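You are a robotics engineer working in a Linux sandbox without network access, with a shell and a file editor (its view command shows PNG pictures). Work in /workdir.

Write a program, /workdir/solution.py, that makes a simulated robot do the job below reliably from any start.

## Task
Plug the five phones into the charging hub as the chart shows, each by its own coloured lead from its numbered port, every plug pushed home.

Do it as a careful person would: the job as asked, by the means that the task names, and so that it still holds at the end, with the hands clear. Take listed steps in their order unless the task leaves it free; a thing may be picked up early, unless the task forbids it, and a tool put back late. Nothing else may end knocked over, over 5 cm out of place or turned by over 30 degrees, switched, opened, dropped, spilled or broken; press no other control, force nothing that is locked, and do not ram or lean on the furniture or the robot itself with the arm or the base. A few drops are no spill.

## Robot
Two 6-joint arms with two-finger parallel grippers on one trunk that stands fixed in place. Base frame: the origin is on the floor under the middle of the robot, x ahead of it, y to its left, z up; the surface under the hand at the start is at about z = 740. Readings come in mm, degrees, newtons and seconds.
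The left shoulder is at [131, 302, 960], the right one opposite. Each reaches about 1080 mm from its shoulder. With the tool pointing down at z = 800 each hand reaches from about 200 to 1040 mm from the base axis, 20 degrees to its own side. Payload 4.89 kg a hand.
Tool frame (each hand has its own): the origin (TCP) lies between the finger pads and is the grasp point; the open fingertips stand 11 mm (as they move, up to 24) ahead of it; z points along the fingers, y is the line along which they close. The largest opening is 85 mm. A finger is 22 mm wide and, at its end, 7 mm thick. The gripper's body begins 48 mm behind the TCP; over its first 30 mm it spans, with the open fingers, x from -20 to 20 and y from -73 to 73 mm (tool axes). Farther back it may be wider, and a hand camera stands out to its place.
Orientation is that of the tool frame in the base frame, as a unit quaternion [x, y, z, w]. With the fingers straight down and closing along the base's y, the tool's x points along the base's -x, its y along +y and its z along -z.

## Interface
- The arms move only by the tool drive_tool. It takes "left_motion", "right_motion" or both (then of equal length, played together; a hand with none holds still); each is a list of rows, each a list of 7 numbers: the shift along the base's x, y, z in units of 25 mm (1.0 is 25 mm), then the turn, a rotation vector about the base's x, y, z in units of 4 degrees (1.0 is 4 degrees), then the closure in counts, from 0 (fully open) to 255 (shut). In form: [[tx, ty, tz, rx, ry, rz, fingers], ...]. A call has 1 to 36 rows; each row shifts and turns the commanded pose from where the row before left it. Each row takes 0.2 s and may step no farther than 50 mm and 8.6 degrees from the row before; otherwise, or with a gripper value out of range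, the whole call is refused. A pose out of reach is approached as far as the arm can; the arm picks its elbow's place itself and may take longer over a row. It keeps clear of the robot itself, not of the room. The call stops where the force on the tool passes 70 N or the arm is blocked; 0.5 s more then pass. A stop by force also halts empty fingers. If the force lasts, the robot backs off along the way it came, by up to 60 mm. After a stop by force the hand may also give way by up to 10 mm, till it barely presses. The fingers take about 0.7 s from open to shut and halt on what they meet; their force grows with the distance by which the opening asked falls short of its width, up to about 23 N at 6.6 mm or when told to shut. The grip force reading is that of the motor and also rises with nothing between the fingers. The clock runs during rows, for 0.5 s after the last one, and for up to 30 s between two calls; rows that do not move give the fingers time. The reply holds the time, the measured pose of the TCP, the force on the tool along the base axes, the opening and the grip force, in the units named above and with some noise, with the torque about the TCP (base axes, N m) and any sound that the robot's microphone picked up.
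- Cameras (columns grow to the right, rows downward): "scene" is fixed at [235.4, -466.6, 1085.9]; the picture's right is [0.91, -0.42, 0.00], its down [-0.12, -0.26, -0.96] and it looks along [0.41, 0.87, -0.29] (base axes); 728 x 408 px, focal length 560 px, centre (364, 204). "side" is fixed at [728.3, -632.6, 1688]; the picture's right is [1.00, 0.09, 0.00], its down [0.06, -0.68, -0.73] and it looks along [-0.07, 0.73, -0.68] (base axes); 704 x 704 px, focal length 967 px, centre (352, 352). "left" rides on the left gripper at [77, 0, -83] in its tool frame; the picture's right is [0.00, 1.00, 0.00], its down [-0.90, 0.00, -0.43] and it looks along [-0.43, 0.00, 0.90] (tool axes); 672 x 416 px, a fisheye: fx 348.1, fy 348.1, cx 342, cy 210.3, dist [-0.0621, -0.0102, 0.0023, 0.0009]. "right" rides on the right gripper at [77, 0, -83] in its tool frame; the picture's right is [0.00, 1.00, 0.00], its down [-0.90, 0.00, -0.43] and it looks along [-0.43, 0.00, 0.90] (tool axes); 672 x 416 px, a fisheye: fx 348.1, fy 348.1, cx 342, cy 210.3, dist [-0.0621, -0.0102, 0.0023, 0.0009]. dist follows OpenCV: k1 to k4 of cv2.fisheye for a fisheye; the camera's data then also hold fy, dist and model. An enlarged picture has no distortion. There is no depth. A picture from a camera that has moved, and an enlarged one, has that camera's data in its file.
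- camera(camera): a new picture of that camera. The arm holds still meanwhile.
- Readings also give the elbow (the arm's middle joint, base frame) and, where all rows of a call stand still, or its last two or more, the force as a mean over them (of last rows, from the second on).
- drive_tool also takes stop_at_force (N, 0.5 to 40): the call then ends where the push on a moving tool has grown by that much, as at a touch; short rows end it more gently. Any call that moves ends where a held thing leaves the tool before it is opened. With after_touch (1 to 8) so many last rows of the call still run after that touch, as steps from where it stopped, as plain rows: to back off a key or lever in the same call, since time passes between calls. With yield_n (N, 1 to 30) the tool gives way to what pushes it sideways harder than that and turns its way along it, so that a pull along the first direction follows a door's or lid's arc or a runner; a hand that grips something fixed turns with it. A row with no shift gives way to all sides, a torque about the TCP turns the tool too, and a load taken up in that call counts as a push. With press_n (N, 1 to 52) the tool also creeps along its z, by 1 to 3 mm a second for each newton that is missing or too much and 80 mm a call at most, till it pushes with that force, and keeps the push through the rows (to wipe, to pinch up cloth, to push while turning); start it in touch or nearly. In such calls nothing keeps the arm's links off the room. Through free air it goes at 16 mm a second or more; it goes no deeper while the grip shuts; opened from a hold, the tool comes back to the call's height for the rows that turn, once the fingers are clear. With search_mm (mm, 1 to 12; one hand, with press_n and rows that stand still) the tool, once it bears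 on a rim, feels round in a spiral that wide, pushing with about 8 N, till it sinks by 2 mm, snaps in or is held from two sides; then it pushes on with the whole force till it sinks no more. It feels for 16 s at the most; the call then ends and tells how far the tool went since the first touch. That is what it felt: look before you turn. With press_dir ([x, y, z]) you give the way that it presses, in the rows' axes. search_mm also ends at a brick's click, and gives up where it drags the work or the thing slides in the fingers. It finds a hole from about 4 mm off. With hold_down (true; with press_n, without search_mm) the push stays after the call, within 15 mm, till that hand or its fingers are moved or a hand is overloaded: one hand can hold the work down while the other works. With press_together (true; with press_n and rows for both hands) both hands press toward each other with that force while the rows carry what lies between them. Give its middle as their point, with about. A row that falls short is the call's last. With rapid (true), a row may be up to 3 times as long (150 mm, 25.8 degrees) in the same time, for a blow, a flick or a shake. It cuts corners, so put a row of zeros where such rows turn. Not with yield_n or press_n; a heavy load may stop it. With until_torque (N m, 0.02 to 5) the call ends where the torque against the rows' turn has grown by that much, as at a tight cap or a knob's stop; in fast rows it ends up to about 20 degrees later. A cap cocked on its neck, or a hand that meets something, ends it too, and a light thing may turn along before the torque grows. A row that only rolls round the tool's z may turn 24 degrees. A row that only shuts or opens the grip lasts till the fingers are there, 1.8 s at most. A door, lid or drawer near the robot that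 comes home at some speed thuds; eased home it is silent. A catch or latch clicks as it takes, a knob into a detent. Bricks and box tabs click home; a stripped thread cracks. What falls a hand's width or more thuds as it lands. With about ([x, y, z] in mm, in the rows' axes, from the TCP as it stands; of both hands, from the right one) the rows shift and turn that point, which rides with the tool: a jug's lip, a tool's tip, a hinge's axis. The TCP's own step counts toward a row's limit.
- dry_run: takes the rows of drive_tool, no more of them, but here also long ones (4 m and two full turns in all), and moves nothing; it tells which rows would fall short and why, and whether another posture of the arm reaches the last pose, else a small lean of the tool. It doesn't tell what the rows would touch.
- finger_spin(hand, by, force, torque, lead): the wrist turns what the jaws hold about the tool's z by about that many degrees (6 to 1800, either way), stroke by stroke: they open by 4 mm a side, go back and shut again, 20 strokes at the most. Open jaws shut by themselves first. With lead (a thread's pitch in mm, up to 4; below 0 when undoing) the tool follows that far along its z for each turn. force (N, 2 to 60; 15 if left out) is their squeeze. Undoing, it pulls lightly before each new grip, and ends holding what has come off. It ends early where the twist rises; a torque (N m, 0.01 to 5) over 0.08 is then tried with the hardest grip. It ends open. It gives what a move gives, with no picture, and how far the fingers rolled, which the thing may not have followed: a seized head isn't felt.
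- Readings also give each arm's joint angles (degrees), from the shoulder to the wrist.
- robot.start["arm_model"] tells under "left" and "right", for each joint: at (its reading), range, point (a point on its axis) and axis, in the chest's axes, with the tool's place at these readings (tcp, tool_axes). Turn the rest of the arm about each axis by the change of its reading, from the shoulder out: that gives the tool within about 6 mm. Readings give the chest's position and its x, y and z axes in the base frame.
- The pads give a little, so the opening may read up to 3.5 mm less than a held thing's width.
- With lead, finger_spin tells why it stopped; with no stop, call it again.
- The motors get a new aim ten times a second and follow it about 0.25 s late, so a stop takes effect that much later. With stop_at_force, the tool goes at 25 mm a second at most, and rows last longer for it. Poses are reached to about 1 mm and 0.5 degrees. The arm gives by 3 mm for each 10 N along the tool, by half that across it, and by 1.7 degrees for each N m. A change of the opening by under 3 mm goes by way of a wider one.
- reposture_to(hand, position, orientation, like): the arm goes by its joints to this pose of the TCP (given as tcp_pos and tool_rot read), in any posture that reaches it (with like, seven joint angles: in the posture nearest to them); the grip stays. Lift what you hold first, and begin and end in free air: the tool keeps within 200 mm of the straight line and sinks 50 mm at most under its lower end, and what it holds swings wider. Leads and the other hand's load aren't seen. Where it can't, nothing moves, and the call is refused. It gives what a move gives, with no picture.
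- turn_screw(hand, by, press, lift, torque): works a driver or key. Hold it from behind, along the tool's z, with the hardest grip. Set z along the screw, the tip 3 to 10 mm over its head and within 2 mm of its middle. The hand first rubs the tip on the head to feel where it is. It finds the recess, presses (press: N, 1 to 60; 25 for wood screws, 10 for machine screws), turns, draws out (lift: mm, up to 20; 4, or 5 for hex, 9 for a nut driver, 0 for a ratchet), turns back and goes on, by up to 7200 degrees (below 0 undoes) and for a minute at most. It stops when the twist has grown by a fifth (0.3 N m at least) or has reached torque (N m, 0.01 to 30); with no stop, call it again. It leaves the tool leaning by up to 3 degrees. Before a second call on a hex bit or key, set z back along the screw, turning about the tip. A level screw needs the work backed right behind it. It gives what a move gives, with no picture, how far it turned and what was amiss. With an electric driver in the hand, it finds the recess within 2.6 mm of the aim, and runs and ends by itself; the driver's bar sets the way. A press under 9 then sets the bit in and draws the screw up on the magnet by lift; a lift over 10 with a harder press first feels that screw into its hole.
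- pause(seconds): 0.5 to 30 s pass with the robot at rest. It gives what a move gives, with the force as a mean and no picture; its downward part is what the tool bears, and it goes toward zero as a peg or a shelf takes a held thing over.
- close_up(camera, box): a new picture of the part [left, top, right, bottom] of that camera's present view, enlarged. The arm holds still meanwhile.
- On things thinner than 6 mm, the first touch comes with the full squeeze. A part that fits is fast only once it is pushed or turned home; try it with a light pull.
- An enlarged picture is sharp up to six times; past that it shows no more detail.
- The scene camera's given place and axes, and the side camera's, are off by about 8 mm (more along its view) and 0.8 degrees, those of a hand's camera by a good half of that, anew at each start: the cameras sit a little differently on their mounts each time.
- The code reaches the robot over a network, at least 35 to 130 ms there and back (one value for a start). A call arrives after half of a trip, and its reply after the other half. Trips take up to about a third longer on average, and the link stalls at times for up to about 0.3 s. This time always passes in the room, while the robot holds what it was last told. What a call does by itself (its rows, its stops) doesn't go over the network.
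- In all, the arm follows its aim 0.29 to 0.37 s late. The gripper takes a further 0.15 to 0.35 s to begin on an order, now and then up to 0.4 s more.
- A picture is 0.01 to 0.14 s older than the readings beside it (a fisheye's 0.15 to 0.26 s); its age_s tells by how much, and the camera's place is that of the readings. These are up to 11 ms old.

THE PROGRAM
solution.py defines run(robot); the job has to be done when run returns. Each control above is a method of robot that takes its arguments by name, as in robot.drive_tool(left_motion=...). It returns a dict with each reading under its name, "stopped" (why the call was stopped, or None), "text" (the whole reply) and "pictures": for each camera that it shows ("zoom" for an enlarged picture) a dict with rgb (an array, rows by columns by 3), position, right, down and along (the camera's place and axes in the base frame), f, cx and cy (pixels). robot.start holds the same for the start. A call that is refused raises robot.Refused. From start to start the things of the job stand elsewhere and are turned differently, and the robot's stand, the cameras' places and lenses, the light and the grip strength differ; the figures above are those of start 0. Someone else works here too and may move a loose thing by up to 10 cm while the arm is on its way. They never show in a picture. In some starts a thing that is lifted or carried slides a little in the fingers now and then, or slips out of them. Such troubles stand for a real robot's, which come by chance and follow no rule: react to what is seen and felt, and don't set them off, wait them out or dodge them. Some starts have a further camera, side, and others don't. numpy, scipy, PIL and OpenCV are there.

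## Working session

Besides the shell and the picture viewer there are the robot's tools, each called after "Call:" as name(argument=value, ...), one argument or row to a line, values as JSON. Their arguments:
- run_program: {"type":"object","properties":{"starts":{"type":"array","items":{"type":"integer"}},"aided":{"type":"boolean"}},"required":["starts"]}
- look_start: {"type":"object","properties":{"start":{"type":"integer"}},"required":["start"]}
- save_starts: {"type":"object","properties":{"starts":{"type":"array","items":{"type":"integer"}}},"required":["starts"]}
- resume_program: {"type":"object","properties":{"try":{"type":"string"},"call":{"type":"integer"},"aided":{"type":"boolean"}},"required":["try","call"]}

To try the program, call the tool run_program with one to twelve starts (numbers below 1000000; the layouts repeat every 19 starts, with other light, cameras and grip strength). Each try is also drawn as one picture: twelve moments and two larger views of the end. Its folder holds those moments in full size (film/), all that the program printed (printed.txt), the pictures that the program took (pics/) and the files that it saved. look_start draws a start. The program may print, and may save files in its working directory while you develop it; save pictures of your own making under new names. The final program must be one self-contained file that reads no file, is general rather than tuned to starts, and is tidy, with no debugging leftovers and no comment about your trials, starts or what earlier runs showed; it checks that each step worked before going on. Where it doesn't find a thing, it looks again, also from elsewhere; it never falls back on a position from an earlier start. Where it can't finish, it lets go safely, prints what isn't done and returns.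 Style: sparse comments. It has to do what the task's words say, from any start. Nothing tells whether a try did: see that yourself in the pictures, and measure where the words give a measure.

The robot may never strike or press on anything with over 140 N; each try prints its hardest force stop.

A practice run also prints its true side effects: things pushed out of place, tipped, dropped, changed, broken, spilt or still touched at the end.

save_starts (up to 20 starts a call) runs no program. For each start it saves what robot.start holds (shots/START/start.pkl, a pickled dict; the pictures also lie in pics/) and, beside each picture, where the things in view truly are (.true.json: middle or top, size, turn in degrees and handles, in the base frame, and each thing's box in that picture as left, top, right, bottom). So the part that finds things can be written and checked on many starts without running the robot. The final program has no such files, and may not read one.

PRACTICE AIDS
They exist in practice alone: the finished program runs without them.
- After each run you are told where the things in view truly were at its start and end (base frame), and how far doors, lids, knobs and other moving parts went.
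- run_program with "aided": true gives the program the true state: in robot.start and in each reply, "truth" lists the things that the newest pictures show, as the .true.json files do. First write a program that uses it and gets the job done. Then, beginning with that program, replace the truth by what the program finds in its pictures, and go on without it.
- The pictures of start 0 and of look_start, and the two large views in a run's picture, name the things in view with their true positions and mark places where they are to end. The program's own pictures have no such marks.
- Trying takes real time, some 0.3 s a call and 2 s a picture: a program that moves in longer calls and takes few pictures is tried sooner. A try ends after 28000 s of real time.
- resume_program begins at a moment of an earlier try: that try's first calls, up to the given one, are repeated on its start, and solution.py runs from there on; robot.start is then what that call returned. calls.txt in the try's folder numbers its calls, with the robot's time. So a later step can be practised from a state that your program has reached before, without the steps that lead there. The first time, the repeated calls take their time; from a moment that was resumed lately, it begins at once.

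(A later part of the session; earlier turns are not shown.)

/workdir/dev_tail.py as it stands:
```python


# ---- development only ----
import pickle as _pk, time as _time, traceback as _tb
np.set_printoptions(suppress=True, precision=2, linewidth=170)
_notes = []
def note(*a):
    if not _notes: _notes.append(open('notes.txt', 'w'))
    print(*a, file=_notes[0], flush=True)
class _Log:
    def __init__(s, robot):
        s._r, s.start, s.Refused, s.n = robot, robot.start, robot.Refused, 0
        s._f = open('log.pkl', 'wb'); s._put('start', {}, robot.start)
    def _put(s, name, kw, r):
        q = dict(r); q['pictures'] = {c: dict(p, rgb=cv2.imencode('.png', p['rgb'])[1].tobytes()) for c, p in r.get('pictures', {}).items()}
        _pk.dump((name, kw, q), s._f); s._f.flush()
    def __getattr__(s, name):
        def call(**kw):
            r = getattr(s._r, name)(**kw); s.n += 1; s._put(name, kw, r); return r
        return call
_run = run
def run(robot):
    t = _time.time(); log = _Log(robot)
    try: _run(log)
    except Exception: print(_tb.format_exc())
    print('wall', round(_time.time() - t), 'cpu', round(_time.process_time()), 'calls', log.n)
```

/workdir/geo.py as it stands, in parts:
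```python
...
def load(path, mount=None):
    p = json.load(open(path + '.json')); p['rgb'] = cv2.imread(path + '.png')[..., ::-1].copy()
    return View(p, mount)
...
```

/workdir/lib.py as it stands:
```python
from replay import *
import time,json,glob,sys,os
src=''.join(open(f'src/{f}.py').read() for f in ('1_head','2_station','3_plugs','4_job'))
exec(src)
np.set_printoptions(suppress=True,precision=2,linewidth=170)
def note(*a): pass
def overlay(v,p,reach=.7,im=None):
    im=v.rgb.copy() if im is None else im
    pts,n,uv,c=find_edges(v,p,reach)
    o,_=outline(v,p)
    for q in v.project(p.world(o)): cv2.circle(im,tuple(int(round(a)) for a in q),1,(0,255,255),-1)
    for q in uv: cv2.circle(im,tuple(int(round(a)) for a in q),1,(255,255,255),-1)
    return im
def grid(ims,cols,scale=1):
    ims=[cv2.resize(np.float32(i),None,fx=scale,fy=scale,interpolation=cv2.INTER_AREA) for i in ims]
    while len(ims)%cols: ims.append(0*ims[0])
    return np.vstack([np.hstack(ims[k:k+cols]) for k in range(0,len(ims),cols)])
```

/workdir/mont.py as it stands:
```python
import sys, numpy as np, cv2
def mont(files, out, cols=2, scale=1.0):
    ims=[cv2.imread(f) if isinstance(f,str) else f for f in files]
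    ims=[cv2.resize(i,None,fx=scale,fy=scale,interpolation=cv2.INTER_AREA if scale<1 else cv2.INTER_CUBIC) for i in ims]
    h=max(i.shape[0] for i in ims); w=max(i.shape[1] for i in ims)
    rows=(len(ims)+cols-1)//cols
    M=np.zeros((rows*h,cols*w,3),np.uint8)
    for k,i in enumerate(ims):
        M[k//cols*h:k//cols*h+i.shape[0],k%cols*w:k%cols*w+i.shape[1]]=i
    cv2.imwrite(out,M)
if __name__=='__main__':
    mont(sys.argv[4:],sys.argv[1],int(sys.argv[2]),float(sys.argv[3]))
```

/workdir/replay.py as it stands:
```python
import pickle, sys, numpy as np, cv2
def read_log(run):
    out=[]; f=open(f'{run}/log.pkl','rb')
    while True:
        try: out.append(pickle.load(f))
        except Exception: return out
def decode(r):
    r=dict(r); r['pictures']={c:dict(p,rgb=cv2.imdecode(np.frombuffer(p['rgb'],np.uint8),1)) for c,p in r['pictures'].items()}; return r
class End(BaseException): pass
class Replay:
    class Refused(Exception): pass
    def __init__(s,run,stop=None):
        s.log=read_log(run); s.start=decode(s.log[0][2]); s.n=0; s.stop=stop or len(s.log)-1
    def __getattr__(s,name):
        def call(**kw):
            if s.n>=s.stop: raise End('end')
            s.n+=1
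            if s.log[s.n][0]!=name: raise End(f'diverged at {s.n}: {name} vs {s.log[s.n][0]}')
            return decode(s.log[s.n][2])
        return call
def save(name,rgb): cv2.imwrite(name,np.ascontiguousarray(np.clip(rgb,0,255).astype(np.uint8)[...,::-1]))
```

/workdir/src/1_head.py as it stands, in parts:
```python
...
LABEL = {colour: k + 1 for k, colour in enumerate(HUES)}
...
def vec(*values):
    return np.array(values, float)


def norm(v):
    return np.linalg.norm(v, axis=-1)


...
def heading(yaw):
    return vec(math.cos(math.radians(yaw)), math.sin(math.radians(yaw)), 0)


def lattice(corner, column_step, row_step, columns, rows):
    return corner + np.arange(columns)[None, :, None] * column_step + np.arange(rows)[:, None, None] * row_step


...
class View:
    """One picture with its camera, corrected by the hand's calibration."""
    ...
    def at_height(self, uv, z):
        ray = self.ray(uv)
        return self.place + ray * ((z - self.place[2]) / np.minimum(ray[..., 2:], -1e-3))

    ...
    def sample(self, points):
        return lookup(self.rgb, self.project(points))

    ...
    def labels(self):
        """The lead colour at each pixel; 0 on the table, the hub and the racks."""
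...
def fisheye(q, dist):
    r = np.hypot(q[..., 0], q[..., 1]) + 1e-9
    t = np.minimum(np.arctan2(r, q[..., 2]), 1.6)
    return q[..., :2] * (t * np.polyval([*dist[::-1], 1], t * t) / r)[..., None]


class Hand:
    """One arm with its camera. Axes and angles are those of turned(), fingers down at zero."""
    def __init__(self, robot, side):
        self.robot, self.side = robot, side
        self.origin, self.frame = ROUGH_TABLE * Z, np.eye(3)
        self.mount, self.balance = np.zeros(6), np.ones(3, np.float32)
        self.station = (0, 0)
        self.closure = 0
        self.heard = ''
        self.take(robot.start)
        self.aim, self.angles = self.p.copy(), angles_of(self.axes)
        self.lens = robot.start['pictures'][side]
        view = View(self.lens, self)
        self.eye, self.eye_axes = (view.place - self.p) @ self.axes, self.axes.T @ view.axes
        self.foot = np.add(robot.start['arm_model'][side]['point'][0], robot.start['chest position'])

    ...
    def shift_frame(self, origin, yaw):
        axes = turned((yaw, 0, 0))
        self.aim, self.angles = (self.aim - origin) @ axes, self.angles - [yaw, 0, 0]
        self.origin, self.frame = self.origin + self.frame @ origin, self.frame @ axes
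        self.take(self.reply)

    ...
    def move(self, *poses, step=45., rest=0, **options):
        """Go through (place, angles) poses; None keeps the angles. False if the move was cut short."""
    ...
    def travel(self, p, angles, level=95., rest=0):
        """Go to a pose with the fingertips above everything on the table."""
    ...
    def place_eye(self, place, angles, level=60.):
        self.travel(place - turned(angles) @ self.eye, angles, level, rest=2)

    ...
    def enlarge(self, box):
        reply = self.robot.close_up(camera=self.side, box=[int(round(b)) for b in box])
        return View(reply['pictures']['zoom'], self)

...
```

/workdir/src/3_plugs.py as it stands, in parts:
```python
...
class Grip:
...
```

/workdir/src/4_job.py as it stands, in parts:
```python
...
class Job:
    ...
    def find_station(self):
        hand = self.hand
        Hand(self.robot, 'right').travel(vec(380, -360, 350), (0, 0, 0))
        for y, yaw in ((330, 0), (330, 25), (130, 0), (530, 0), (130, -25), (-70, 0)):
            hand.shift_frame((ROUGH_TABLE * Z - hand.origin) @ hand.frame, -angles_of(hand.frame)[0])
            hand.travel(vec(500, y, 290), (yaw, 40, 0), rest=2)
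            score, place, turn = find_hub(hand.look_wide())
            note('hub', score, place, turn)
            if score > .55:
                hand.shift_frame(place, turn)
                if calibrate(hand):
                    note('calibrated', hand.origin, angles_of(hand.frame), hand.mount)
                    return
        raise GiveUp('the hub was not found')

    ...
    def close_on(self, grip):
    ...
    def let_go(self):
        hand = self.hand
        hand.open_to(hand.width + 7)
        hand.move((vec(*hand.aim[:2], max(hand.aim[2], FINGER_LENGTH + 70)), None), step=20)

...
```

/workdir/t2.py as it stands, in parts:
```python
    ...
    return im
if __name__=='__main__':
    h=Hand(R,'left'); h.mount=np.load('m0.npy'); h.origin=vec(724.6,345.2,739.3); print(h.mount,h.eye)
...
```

View /workdir/runs/008_start0/film.png

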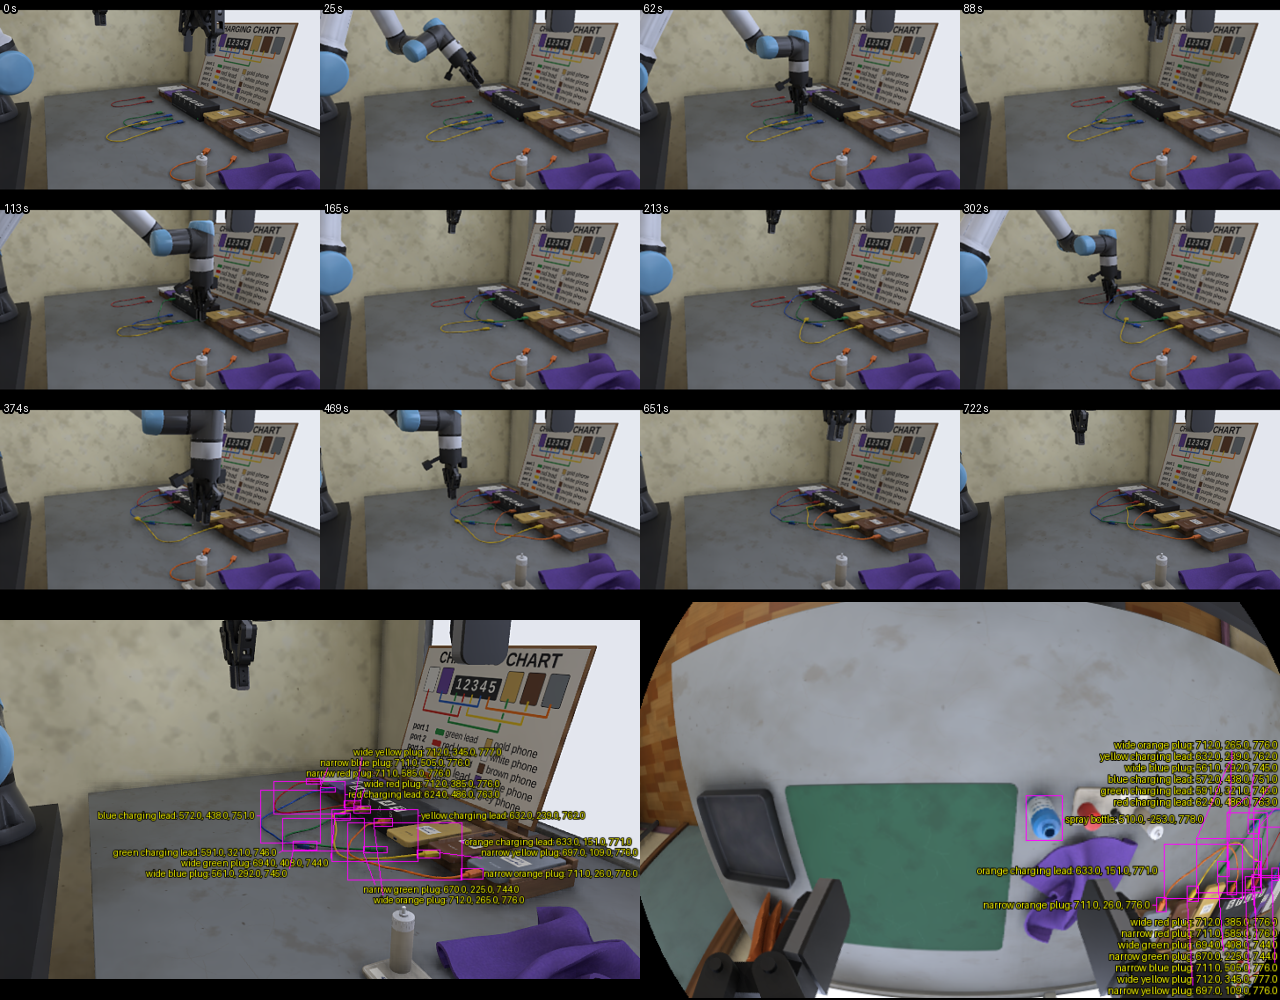

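```bash
cd /workdir && cat > mos.py <<'E'
from lib import *
import re
def hand_for(run,log):
    class R: start=decode(log[0][2])
    h=Hand(R,'left')
    line=[l for l in open(f'runs/{run}/notes.txt') if l.startswith('calibrated')][0]
    v=[float(x) for x in re.findall(r'-?\d+\.\d*',line)]
    h.shift_frame(vec(*v[:3])-h.origin,v[3]); h.mount=vec(*v[6:12]); h.station=(-365,285)
    return h
def surveys(run):
    log=read_log('runs/'+run); h=hand_for(run,log); out=[]; cur=[]
    for k,(n,kw,r) in enumerate(log):
        if n=='close_up' and kw['box']==[192,0,492,300]:
            cur.append(View(decode(r)['pictures']['zoom'],h))
            if len(cur)==3: out.append((k,cur)); cur=[]
    return out
def mosaic(vs,step=1.,x0=30,x1=-300):
    P=lattice(vec(x0,330,10),-step*Y,-step*X,int(720/step),int((x0-x1)/step))
    d=np.array([np.abs(P[...,1]-v.place[1]) for v in vs]).argmin(0)
    im=np.zeros(P.shape,np.float32)
    for k,v in enumerate(vs): im[d==k]=v.sample(P)[d==k]
    return im
if __name__=='__main__':
    S=surveys(sys.argv[1]); idx=eval(sys.argv[2]); ims=[]
    for i in idx:
        if i>=len(S): break
        im=mosaic(S[i][1],1.5); cv2.putText(im,f'{i}:{S[i][0]}',(5,210),0,.5,(255,255,255)); ims.append(im)
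    save('v/a.png',grid(ims,3))
E
python3 mos.py 008_start0 "range(15)"
```

```text
(no output)
```

View /workdir/v/a.png

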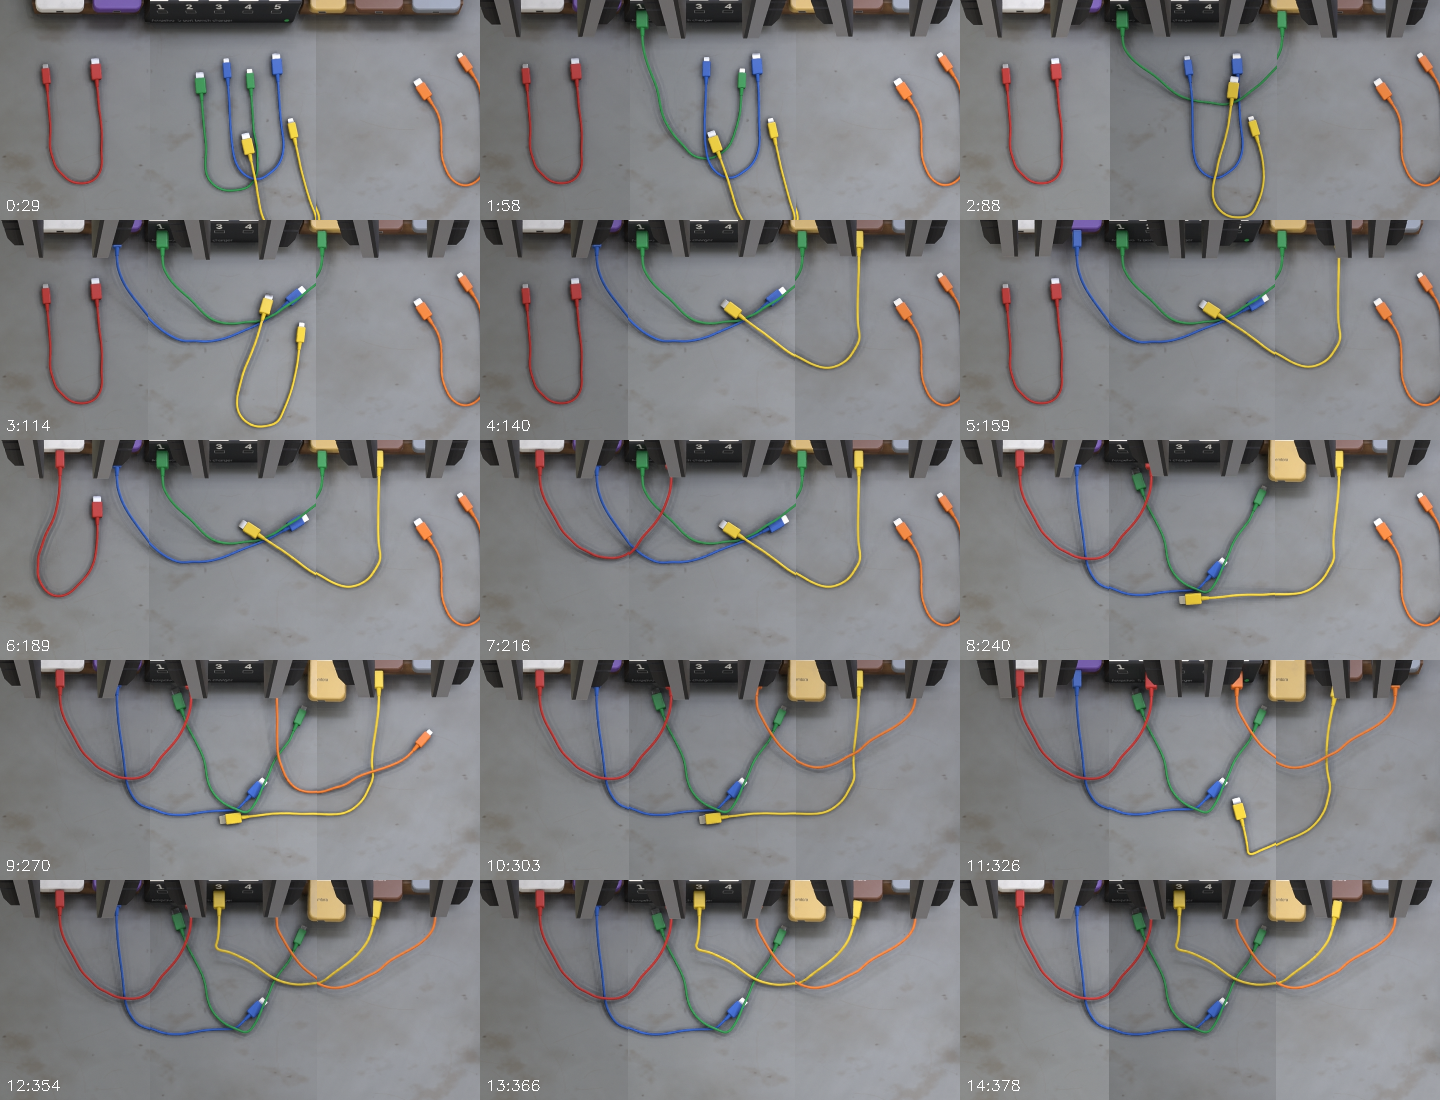

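```bash
cd /workdir && cat > t4.py <<'E'
from lib import *
C=dict(red=(220,30,30),green=(20,160,40),blue=(40,80,230),yellow=(220,200,0),orange=(250,130,20))
ims=[]
for s in range(19):
    T={}
    for f in glob.glob(f'shots/{s}/pics/*.true.json'):
        d=json.load(open(f))
        for t in (d if isinstance(d,list) else d['things']): T[t['name']]=t
    o=vec(*T['spray pump']['centre'][:2])+[205,425]
    im=np.full((200,290,3),235,np.uint8); px=lambda p:(int((380-p[1])/2.9),int((20-p[0])/2.9))
    cv2.line(im,px((0,280)),px((0,-360)),(0,0,0),2); cv2.circle(im,px((-205,-425)),5,(0,0,0),-1); cv2.line(im,px((-140,280)),px((-140,-360)),(170,170,170),1)
    for c in C:
        a,b=(vec(*T[f'{k} {c} plug']['centre'][:2])-o for k in('wide','narrow')); ya=np.mean([T[f'{k} {c} plug']['yaw']+90 for k in('wide','narrow')])
        h=heading(ya)[:2]; m=(a+b)/2-135*h; r=(a-b)/2
        pts=[a]+[m+r*math.cos(t)-38*h*math.sin(t) for t in np.linspace(0,math.pi,9)]+[b]
        cv2.polylines(im,[np.int32([px(p) for p in pts])],False,C[c],1)
        for p in(a,b): cv2.line(im,px(p-12*h),px(p+20*h),C[c],4)
    cv2.putText(im,f'{s} {o}',(2,195),0,.45,(0,0,0)); im[:,-1]=0; ims.append(im)
save('v/a.png',grid(ims,5))
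log=read_log('runs/008_start0'); 
for n,kw,r in log[30:36]: print(n,r.get('left_tcp_pos'),r.get('left_joint angles'))
E
python3 t4.py; python3 mont.py v/b.png 2 1 shots/0/pics/000_left.png shots/0/pics/000_right.png
```

```text
drive_tool [606.3, 373.9, 857.5] [-9.3, 19.2, 0.0, 112.7, 131.9, 90.0, -9.1]
close_up None None
drive_tool [680.4, 439.3, 858.7] [-14.2, 27.2, 0.0, 100.1, 127.3, 90.0, -14.0]
close_up None None
drive_tool [679.5, 312.3, 859.6] [-2.4, 28.0, 0.0, 98.5, 126.6, 90.0, -2.2]
close_up None None
```

View /workdir/v/a.png

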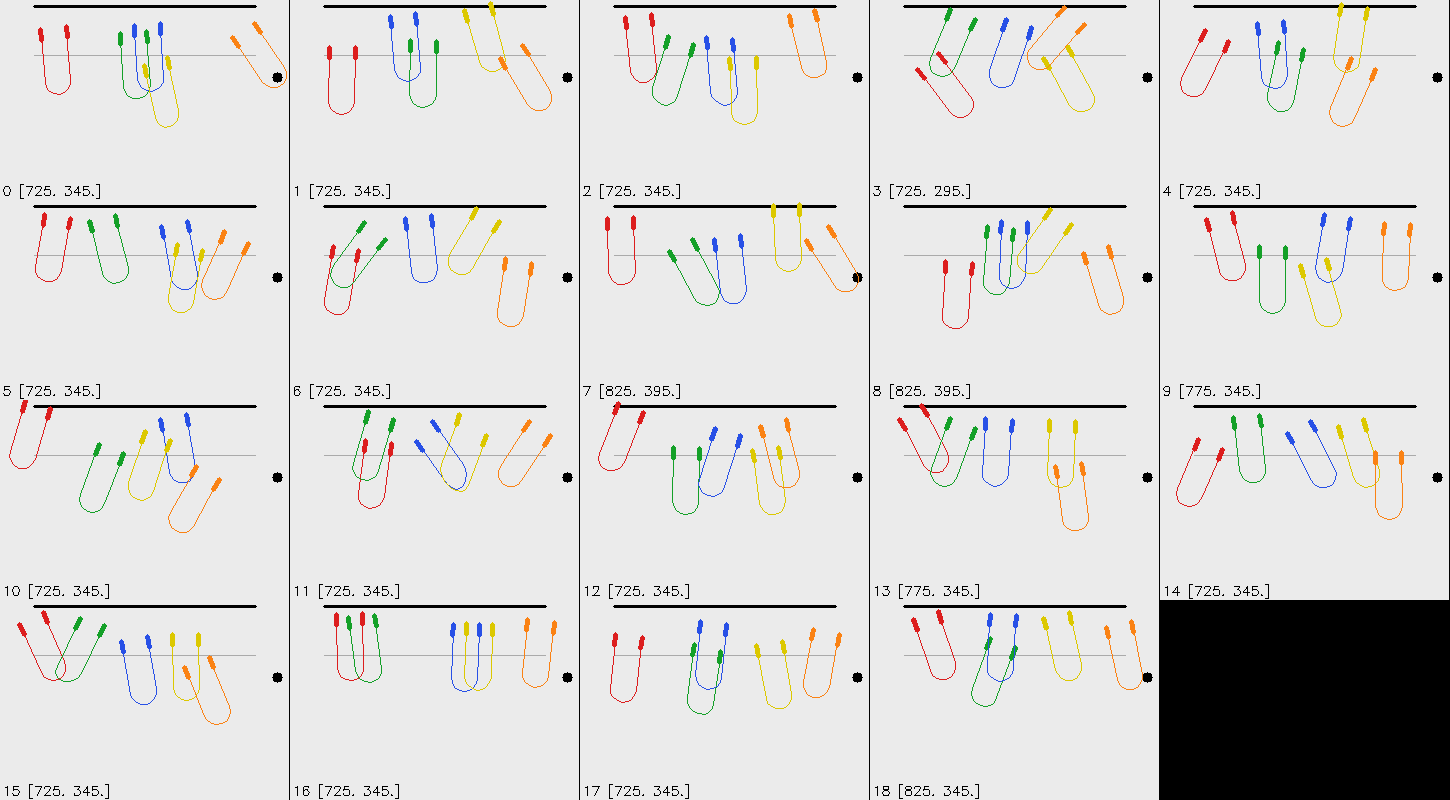

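View /workdir/v/b.png

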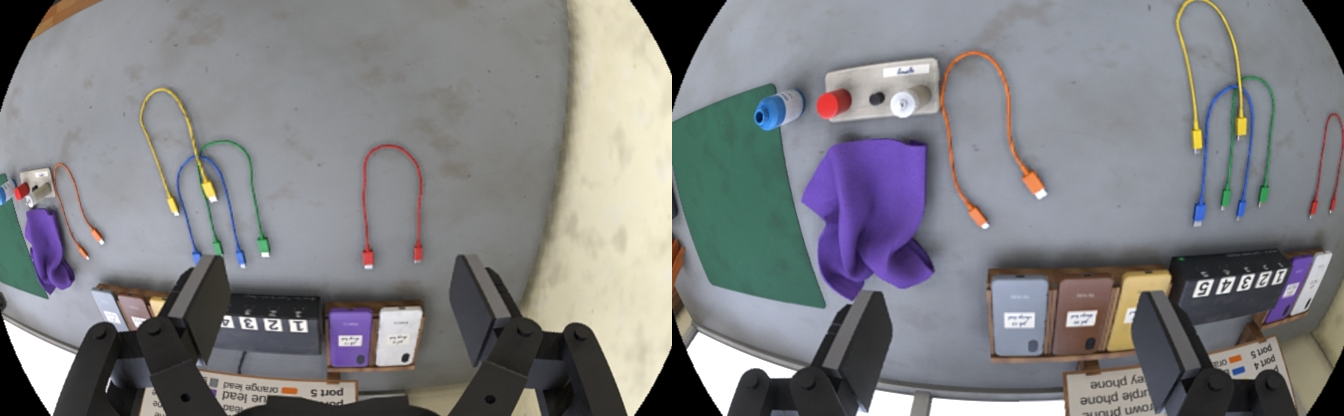

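```bash
cd /workdir && python3 - <<'E'
from lib import *
s=pickle.load(open('shots/0/start.pkl','rb'))
for c,pts in (('left',[(30,18),(88,1),(570,50),(565,150),(545,260),(336,0)]),('right',[(336,0),(100,30)])):
    p=s['pictures'][c]
    for uv in pts:
        xy=cv2.fisheye.undistortPoints(np.float32([[uv]]),np.array([[p['f'],0,p['cx']],[0,p['f'],p['cy']],[0,0,1]]),np.array(p['dist'],float))[0,0]
        r=xy[0]*np.array(p['right'])+xy[1]*np.array(p['down'])+p['along']; P=np.array(p['position']); print(c,uv,P+r*(740-P[2])/r[2])
E
cat > t_drag.py <<'E'

def run(robot):
    job = Job(robot); hand = job.hand
    job.find_station(); hand.station = (-365, 285)
    def survey():
        cloud = []; plugs = []
        hand.closure = 0
        for y in (230, -20, -270):
            hand.place_eye(vec(-225, y, 430), (0, -24, 0))
            view = hand.enlarge([202, 0, 482, 390])
            v, u = np.nonzero(view.labels[::2, ::2])
            c = np.c_[view.at_height(2. * np.c_[u, v], 2)[:, :2], view.labels[::2, ::2][v, u]]
            cloud.append(c[(np.abs(c[:, 1] - y) < 126) & (c[:, 1] > -410)])
        return np.vstack(cloud)
    hand.travel(vec(-300, 0, 120), (0, 0, 0))
    for x in (-450, -500, -550):
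        for y in (-300, 0, 100, 300):
            for yaw in (90, -90):
                r = robot.dry_run(left_motion=[[*(hand.frame @ (vec(x, y, 24) - hand.aim) / 25), 0, 0, yaw / 4, 0]])
                note(x, y, yaw, r['text'][:150].replace('\n', ' '))
    cloud = survey()
    for colour, lift, lane in (('red', 12, 260), ('orange', 80, -290), ('blue', 260, -40), ('green', 140, 110), ('yellow', 50, -170)):
        own = cloud[cloud[:, 2] == LABEL[colour], :2]
        front = own[own[:, 0] > own[:, 0].max() - 70].mean(0)
        far = own[norm(own - front).argmax()]
        near = own[norm(own - far) < 12]; m = near.mean(0)
        along = np.linalg.svd(near - m, full_matrices=False)[2][0]; along *= -np.sign(along[1])
        yaw = math.degrees(math.atan2(along[1], along[0]))
        note(colour, m, yaw)
        job.close_on(Grip(vec(*m, -.3), (yaw, 0, 0), 20, 0, 0))
        note('w', hand.width)
        p = hand.aim.copy()
        hand.move((p + vec(0 if lift > 200 else -10, 0, lift), None), step=15)
        if lift > 200:
            hand.move((vec(-230, lane, 24 + lift), (-90, 0, 0)), step=15, rest=3)
            robot.close_up(camera='scene', box=[0, 0, 728, 408])
            hand.move((vec(-240, lane, 24 + 200), None), (vec(-330, lane, 24 + 110), None), (vec(-420, lane, 27), None), step=15)
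        else:
            hand.move((vec(min(p[0] - 30, -330), lane, 24 + lift), (-90, 0, 0)), step=15, rest=2)
            robot.close_up(camera='scene', box=[0, 0, 728, 408])
            hand.move((vec(-420, lane, 27), None), step=15)
        note('w', hand.width, hand.p, hand.reply['left_joint angles'])
        job.let_go()
        cloud = survey()
E
cat src/1_head.py src/2_station.py src/3_plugs.py src/4_job.py t_drag.py dev_tail.py > solution.py; rm -rf runs/008*/pics
```

```text
left (30, 18) [ 162.39 -101.95  740.  ]
left (88, 1) [202.2   91.12 740.  ]
left (570, 50) [307.22 825.62 740.  ]
left (565, 150) [465.23 833.29 740.  ]
left (545, 260) [664.55 848.4  740.  ]
left (336, 0) [286.07 484.03 740.  ]
right (336, 0) [417.72  10.27 740.  ]
right (100, 30) [ 400.16 -300.75  740.  ]
```

Call:
run_program(
  starts=[14,16],
)

```text
start 14: the program ran to its end; ended at 216 s after 136 calls; force stops 0; side effects: none; picture: runs/009_start14/film.png
truly, at the start (base frame, mm): red charging lead middle [507.0, 625.0, 742.0]; wide red plug middle [584.0, 551.0, 744.0], turned -113.0 degrees; narrow red plug middle [613.0, 621.0, 744.0], turned -114.0 degrees; green charging lead middle [579.0, 460.0, 742.0]; wide green plug middle [674.0, 509.0, 744.0], turned -84.0 degrees; narrow green plug middle [681.0, 433.0, 744.0], turned -83.0 degrees; blue charging lead middle [560.0, 268.0, 742.0]; wide blue plug middle [666.0, 279.0, 744.0], turned -63.0 degrees; narrow blue plug middle [631.0, 347.0, 744.0], turned -63.0 degrees; yellow charging lead middle [561.0, 145.0, 742.0]; wide yellow plug middle [648.0, 202.0, 744.0], turned -73.0 degrees; narrow yellow plug middle [669.0, 129.0, 744.0], turned -73.0 degrees; orange charging lead middle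 [473.0, 60.0, 742.0]; wide orange plug middle [572.0, 101.0, 744.0], turned -89.0 degrees; narrow orange plug middle [573.0, 25.0, 744.0], turned -89.0 degrees; spray pump middle [520.0, -80.0, 784.0], turned -90.0 degrees
truly, at the end (base frame, mm): red charging lead middle [507.0, 625.0, 742.0]; wide red plug middle [584.0, 551.0, 744.0], turned -113.0 degrees; narrow red plug middle [613.0, 621.0, 744.0], turned -114.0 degrees; green charging lead middle [378.0, 457.0, 742.0]; wide green plug middle [483.0, 493.0, 744.0], turned -93.0 degrees; narrow green plug middle [472.0, 407.0, 744.0], turned -93.0 degrees; blue charging lead middle [365.0, 300.0, 742.0]; wide blue plug middle [464.0, 248.0, 744.0], turned -91.0 degrees; narrow blue plug middle [462.0, 351.0, 744.0], turned -92.0 degrees; yellow charging lead middle [561.0, 145.0, 742.0]; wide yellow plug middle [648.0, 202.0, 744.0], turned -73.0 degrees; narrow yellow plug middle [669.0, 129.0, 744.0], turned -73.0 degrees; orange charging lead middle [473.0, 60.0, 742.0]; wide orange plug middle [572.0, 101.0, 744.0], turned -89.0 degrees; narrow orange plug middle [573.0, 25.0, 744.0], turned -89.0 degrees; spray pump middle [520.0, -80.0, 784.0], turned -90.0 degrees
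wall 211 cpu 5 calls 136

start 16: the program ran to its end; ended at 233 s after 146 calls; force stops 0; side effects: none; picture: runs/009_start16/film.png
truly, at the start (base frame, mm): red charging lead middle [585.0, 550.0, 743.0]; wide red plug middle [686.0, 514.0, 744.0], turned -89.0 degrees; narrow red plug middle [683.0, 590.0, 744.0], turned -88.0 degrees; green charging lead middle [579.0, 502.0, 742.0]; wide green plug middle [675.0, 553.0, 744.0], turned -82.0 degrees; narrow green plug middle [681.0, 477.0, 744.0], turned -82.0 degrees; blue charging lead middle [554.0, 217.0, 743.0]; wide blue plug middle [653.0, 176.0, 744.0], turned -92.0 degrees; narrow blue plug middle [654.0, 252.0, 744.0], turned -92.0 degrees; yellow charging lead middle [557.0, 178.0, 742.0]; wide yellow plug middle [658.0, 213.0, 744.0], turned -92.0 degrees; narrow yellow plug middle [655.0, 137.0, 744.0], turned -92.0 degrees; orange charging lead middle [565.0, 10.0, 742.0]; wide orange plug middle [669.0, 37.0, 744.0], turned -96.0 degrees; narrow orange plug middle [659.0, -39.0, 744.0], turned -96.0 degrees; spray pump middle [520.0, -80.0, 784.0], turned -90.0 degrees
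truly, at the end (base frame, mm): red charging lead middle [583.0, 559.0, 742.0]; wide red plug middle [683.0, 516.0, 744.0], turned -95.0 degrees; narrow red plug middle [683.0, 590.0, 744.0], turned -92.0 degrees; green charging lead middle [378.0, 464.0, 742.0]; wide green plug middle [483.0, 507.0, 744.0], turned -88.0 degrees; narrow green plug middle [471.0, 422.0, 744.0], turned -85.0 degrees; blue charging lead middle [365.0, 303.0, 742.0]; wide blue plug middle [469.0, 253.0, 744.0], turned -90.0 degrees; narrow blue plug middle [457.0, 364.0, 744.0], turned -86.0 degrees; yellow charging lead middle [556.0, 178.0, 742.0]; wide yellow plug middle [658.0, 213.0, 744.0], turned -92.0 degrees; narrow yellow plug middle [654.0, 138.0, 744.0], turned -92.0 degrees; orange charging lead middle [565.0, 10.0, 742.0]; wide orange plug middle [669.0, 37.0, 744.0], turned -96.0 degrees; narrow orange plug middle [659.0, -39.0, 744.0], turned -96.0 degrees; spray pump middle [520.0, -80.0, 784.0], turned -90.0 degrees
wall 221 cpu 5 calls 146
```

```bash
cd /workdir && head -26 runs/009_start14/notes.txt | cut -c1-130 | awk 'NR>2' ; tail -20 runs/009_start14/notes.txt | cut -c1-150;  tail -20 runs/009_start16/notes.txt | grep '^w'; sed -i 's/kw\[.box.\]==\[192,0,492,300\]/kw["box"] in([192,0,492,300],[202,0,482,390])/; s/x1=-300/x1=-480/; s/(5,210)/(5,12)/; s/1\.5); cv2/float(sys.argv[3]) if len(sys.argv)>3 else 2.); cv2/; s/grid(ims,3)/grid(ims,int(1500\/ims[0].shape[1]))/' mos.py; python3 mos.py 009_start14 "(0,5)" 1.5; cp v/a.png v/c.png; python3 mos.py 009_start16 "(0,5)" 1.5; python3 - <<'E'
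from lib import *
ims=[]
for k,(n,kw,r) in enumerate(read_log('runs/009_start14')):
    if n=='close_up' and kw['camera']=='scene': ims.append(decode(r)['pictures']['zoom']['rgb'])
b=grid(ims[2:4],2); b=cv2.resize(b,(960,int(b.shape[0]*960/b.shape[1])))
save('v/a.png',np.vstack([cv2.imread('v/c.png')[:,:960,::-1],cv2.imread('v/a.png')[:,:960,::-1],b]))
E
```

```text
-450 -300 90 every row is in reach
-450 -300 -90 every row is in reach
-450 0 90 left hand would fall short: row 1 (row 1: the arm would meet the robot's body; short by 50.0 mm and 25.0 degrees; anothe
-450 0 -90 left hand would fall short: row 1 (row 1: the arm would meet the robot's body; short by 50.0 mm and 25.0 degrees; anoth
-450 100 90 left hand would fall short: row 1 (row 1: the arm would meet the robot's body; short by 70.0 mm and 31.0 degrees; anot
-450 100 -90 left hand would fall short: row 1 (row 1: the arm would meet the robot's body; short by 70.0 mm and 31.0 degrees; ano
-450 300 90 every row is in reach
-450 300 -90 every row is in reach
-500 -300 90 left hand would fall short: row 1 (row 1: the arm would meet the robot's body; short by 14.0 mm and 3.0 degrees; no c
-500 -300 -90 left hand would fall short: row 1 (row 1: the arm would meet the robot's body; short by 14.0 mm and 3.0 degrees; no 
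-500 0 90 left hand would fall short: row 1 (row 1: the arm would meet the robot's body; short by 96.0 mm and 39.0 degrees; no cle
-500 0 -90 left hand would fall short: row 1 (row 1: the arm would meet the robot's body; short by 95.0 mm and 39.0 degrees; no cl
-500 100 90 left hand would fall short: row 1 (row 1: the arm would meet the robot's body; short by 115.0 mm and 43.0 degrees; no 
-500 100 -90 left hand would fall short: row 1 (row 1: the arm would meet the robot's body; short by 115.0 mm and 43.0 degrees; no
-500 300 90 left hand would fall short: row 1 (row 1: the arm would meet the robot's body; short by 144.0 mm and 35.0 degrees; ano
-500 300 -90 left hand would fall short: row 1 (row 1: the arm would meet the robot's body; short by 144.0 mm and 35.0 degrees; an
-550 -300 90 left hand would fall short: row 1 (row 1: the arm would meet the robot's body; short by 73.0 mm and 16.0 degrees; no 
-550 -300 -90 left hand would fall short: row 1 (row 1: the arm would meet the robot's body; short by 73.0 mm and 16.0 degrees; no
-550 0 90 left hand would fall short: row 1 (row 1: the arm would meet the robot's body; short by 140.0 mm and 47.0 degrees; no cl
-550 0 -90 left hand would fall short: row 1 (row 1: the arm would meet the robot's body; short by 140.0 mm and 47.0 degrees; no c
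-550 100 90 left hand would fall short: row 1 (row 1: the arm would meet the robot's body; short by 159.0 mm and 50.0 degrees; no 
-550 100 -90 left hand would fall short: row 1 (row 1: the arm would meet the robot's body; short by 159.0 mm and 50.0 degrees; no
-550 300 90 left hand would fall short: row 1 (row 1: the arm would meet the robot's body; short by 216.0 mm and 48.0 degrees; no 
-550 300 -90 left hand would fall short: row 1 (row 1: the arm would meet the robot's body; short by 216.0 mm and 49.0 degrees; an
red [-531.52 -186.78] -54.352506564542246
  down [-0.63 -0.6  17.39] [ 1.1 -0.4  0.2] None
w 19.3
w 19.3 [-532.37 -156.88   46.29] [30.4, -4.5, 0.0, 159.3, 154.7, 89.9, -24.6]
orange [-527.64  349.78] -37.1543757109456
  down [0.45 0.43 0.29] [-0.2  0.2 -0.2] None
w 0.2
w 0.2 [-539.99  271.84  104.09] [-93.5, -32.6, 0.0, 158.8, 126.1, 89.7, -136.8]
blue [-225.35 -100.73] -66.28129489346001
  down [ 0.32 -0.52 -0.01] [0.5 0.6 0.3] None
w 2.5
w 2.5 [-417.77  -39.57   28.99] [-4.1, 2.5, 0.0, 159.8, 162.4, 90.1, -93.6]
green [-205.39  100.72] -80.43048684810762
  down [ 0.97 -0.33 -0.71] [-0.1  0.5  0.7] None
w 3.3
w 3.3 [-399.99  110.29   55.19] [-37.3, -7.9, 0.0, 159.0, 151.1, 90.2, -127.0]
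yellow [-530.8   351.34] -40.433283801667216
  down [ 0.51 -0.12 -0.41] [ 0.3 -0.1 -0.4] None
w 0.0
w 0.0 [-541.91  302.45   73.99] [-93.3, -16.4, 0.0, 159.0, 142.6, 89.8, -138.0]
w 19.4
w 19.4 [-532.99 -158.24   44.82] [30.7, -3.8, 0.0, 159.4, 155.7, 90.1, -23.5]
w 19.3
w 19.3 [-419.96 -290.07   27.02] [38.4, 19.9, 0.0, 133.3, 152.8, 90.1, -51.3]
w 2.5
w 2.5 [-418.05  -39.37   29.32] [-4.6, 2.3, 0.0, 159.8, 162.0, 90.0, -94.3]
w 2.9
w 2.9 [-401.04  110.09   55.42] [-37.4, -7.8, 0.0, 158.9, 150.9, 90.2, -127.2]
w 20.2
w 20.2 [-420.01 -169.17   26.92] [21.9, 11.3, 0.0, 148.3, 159.4, 89.7, -67.8]
```

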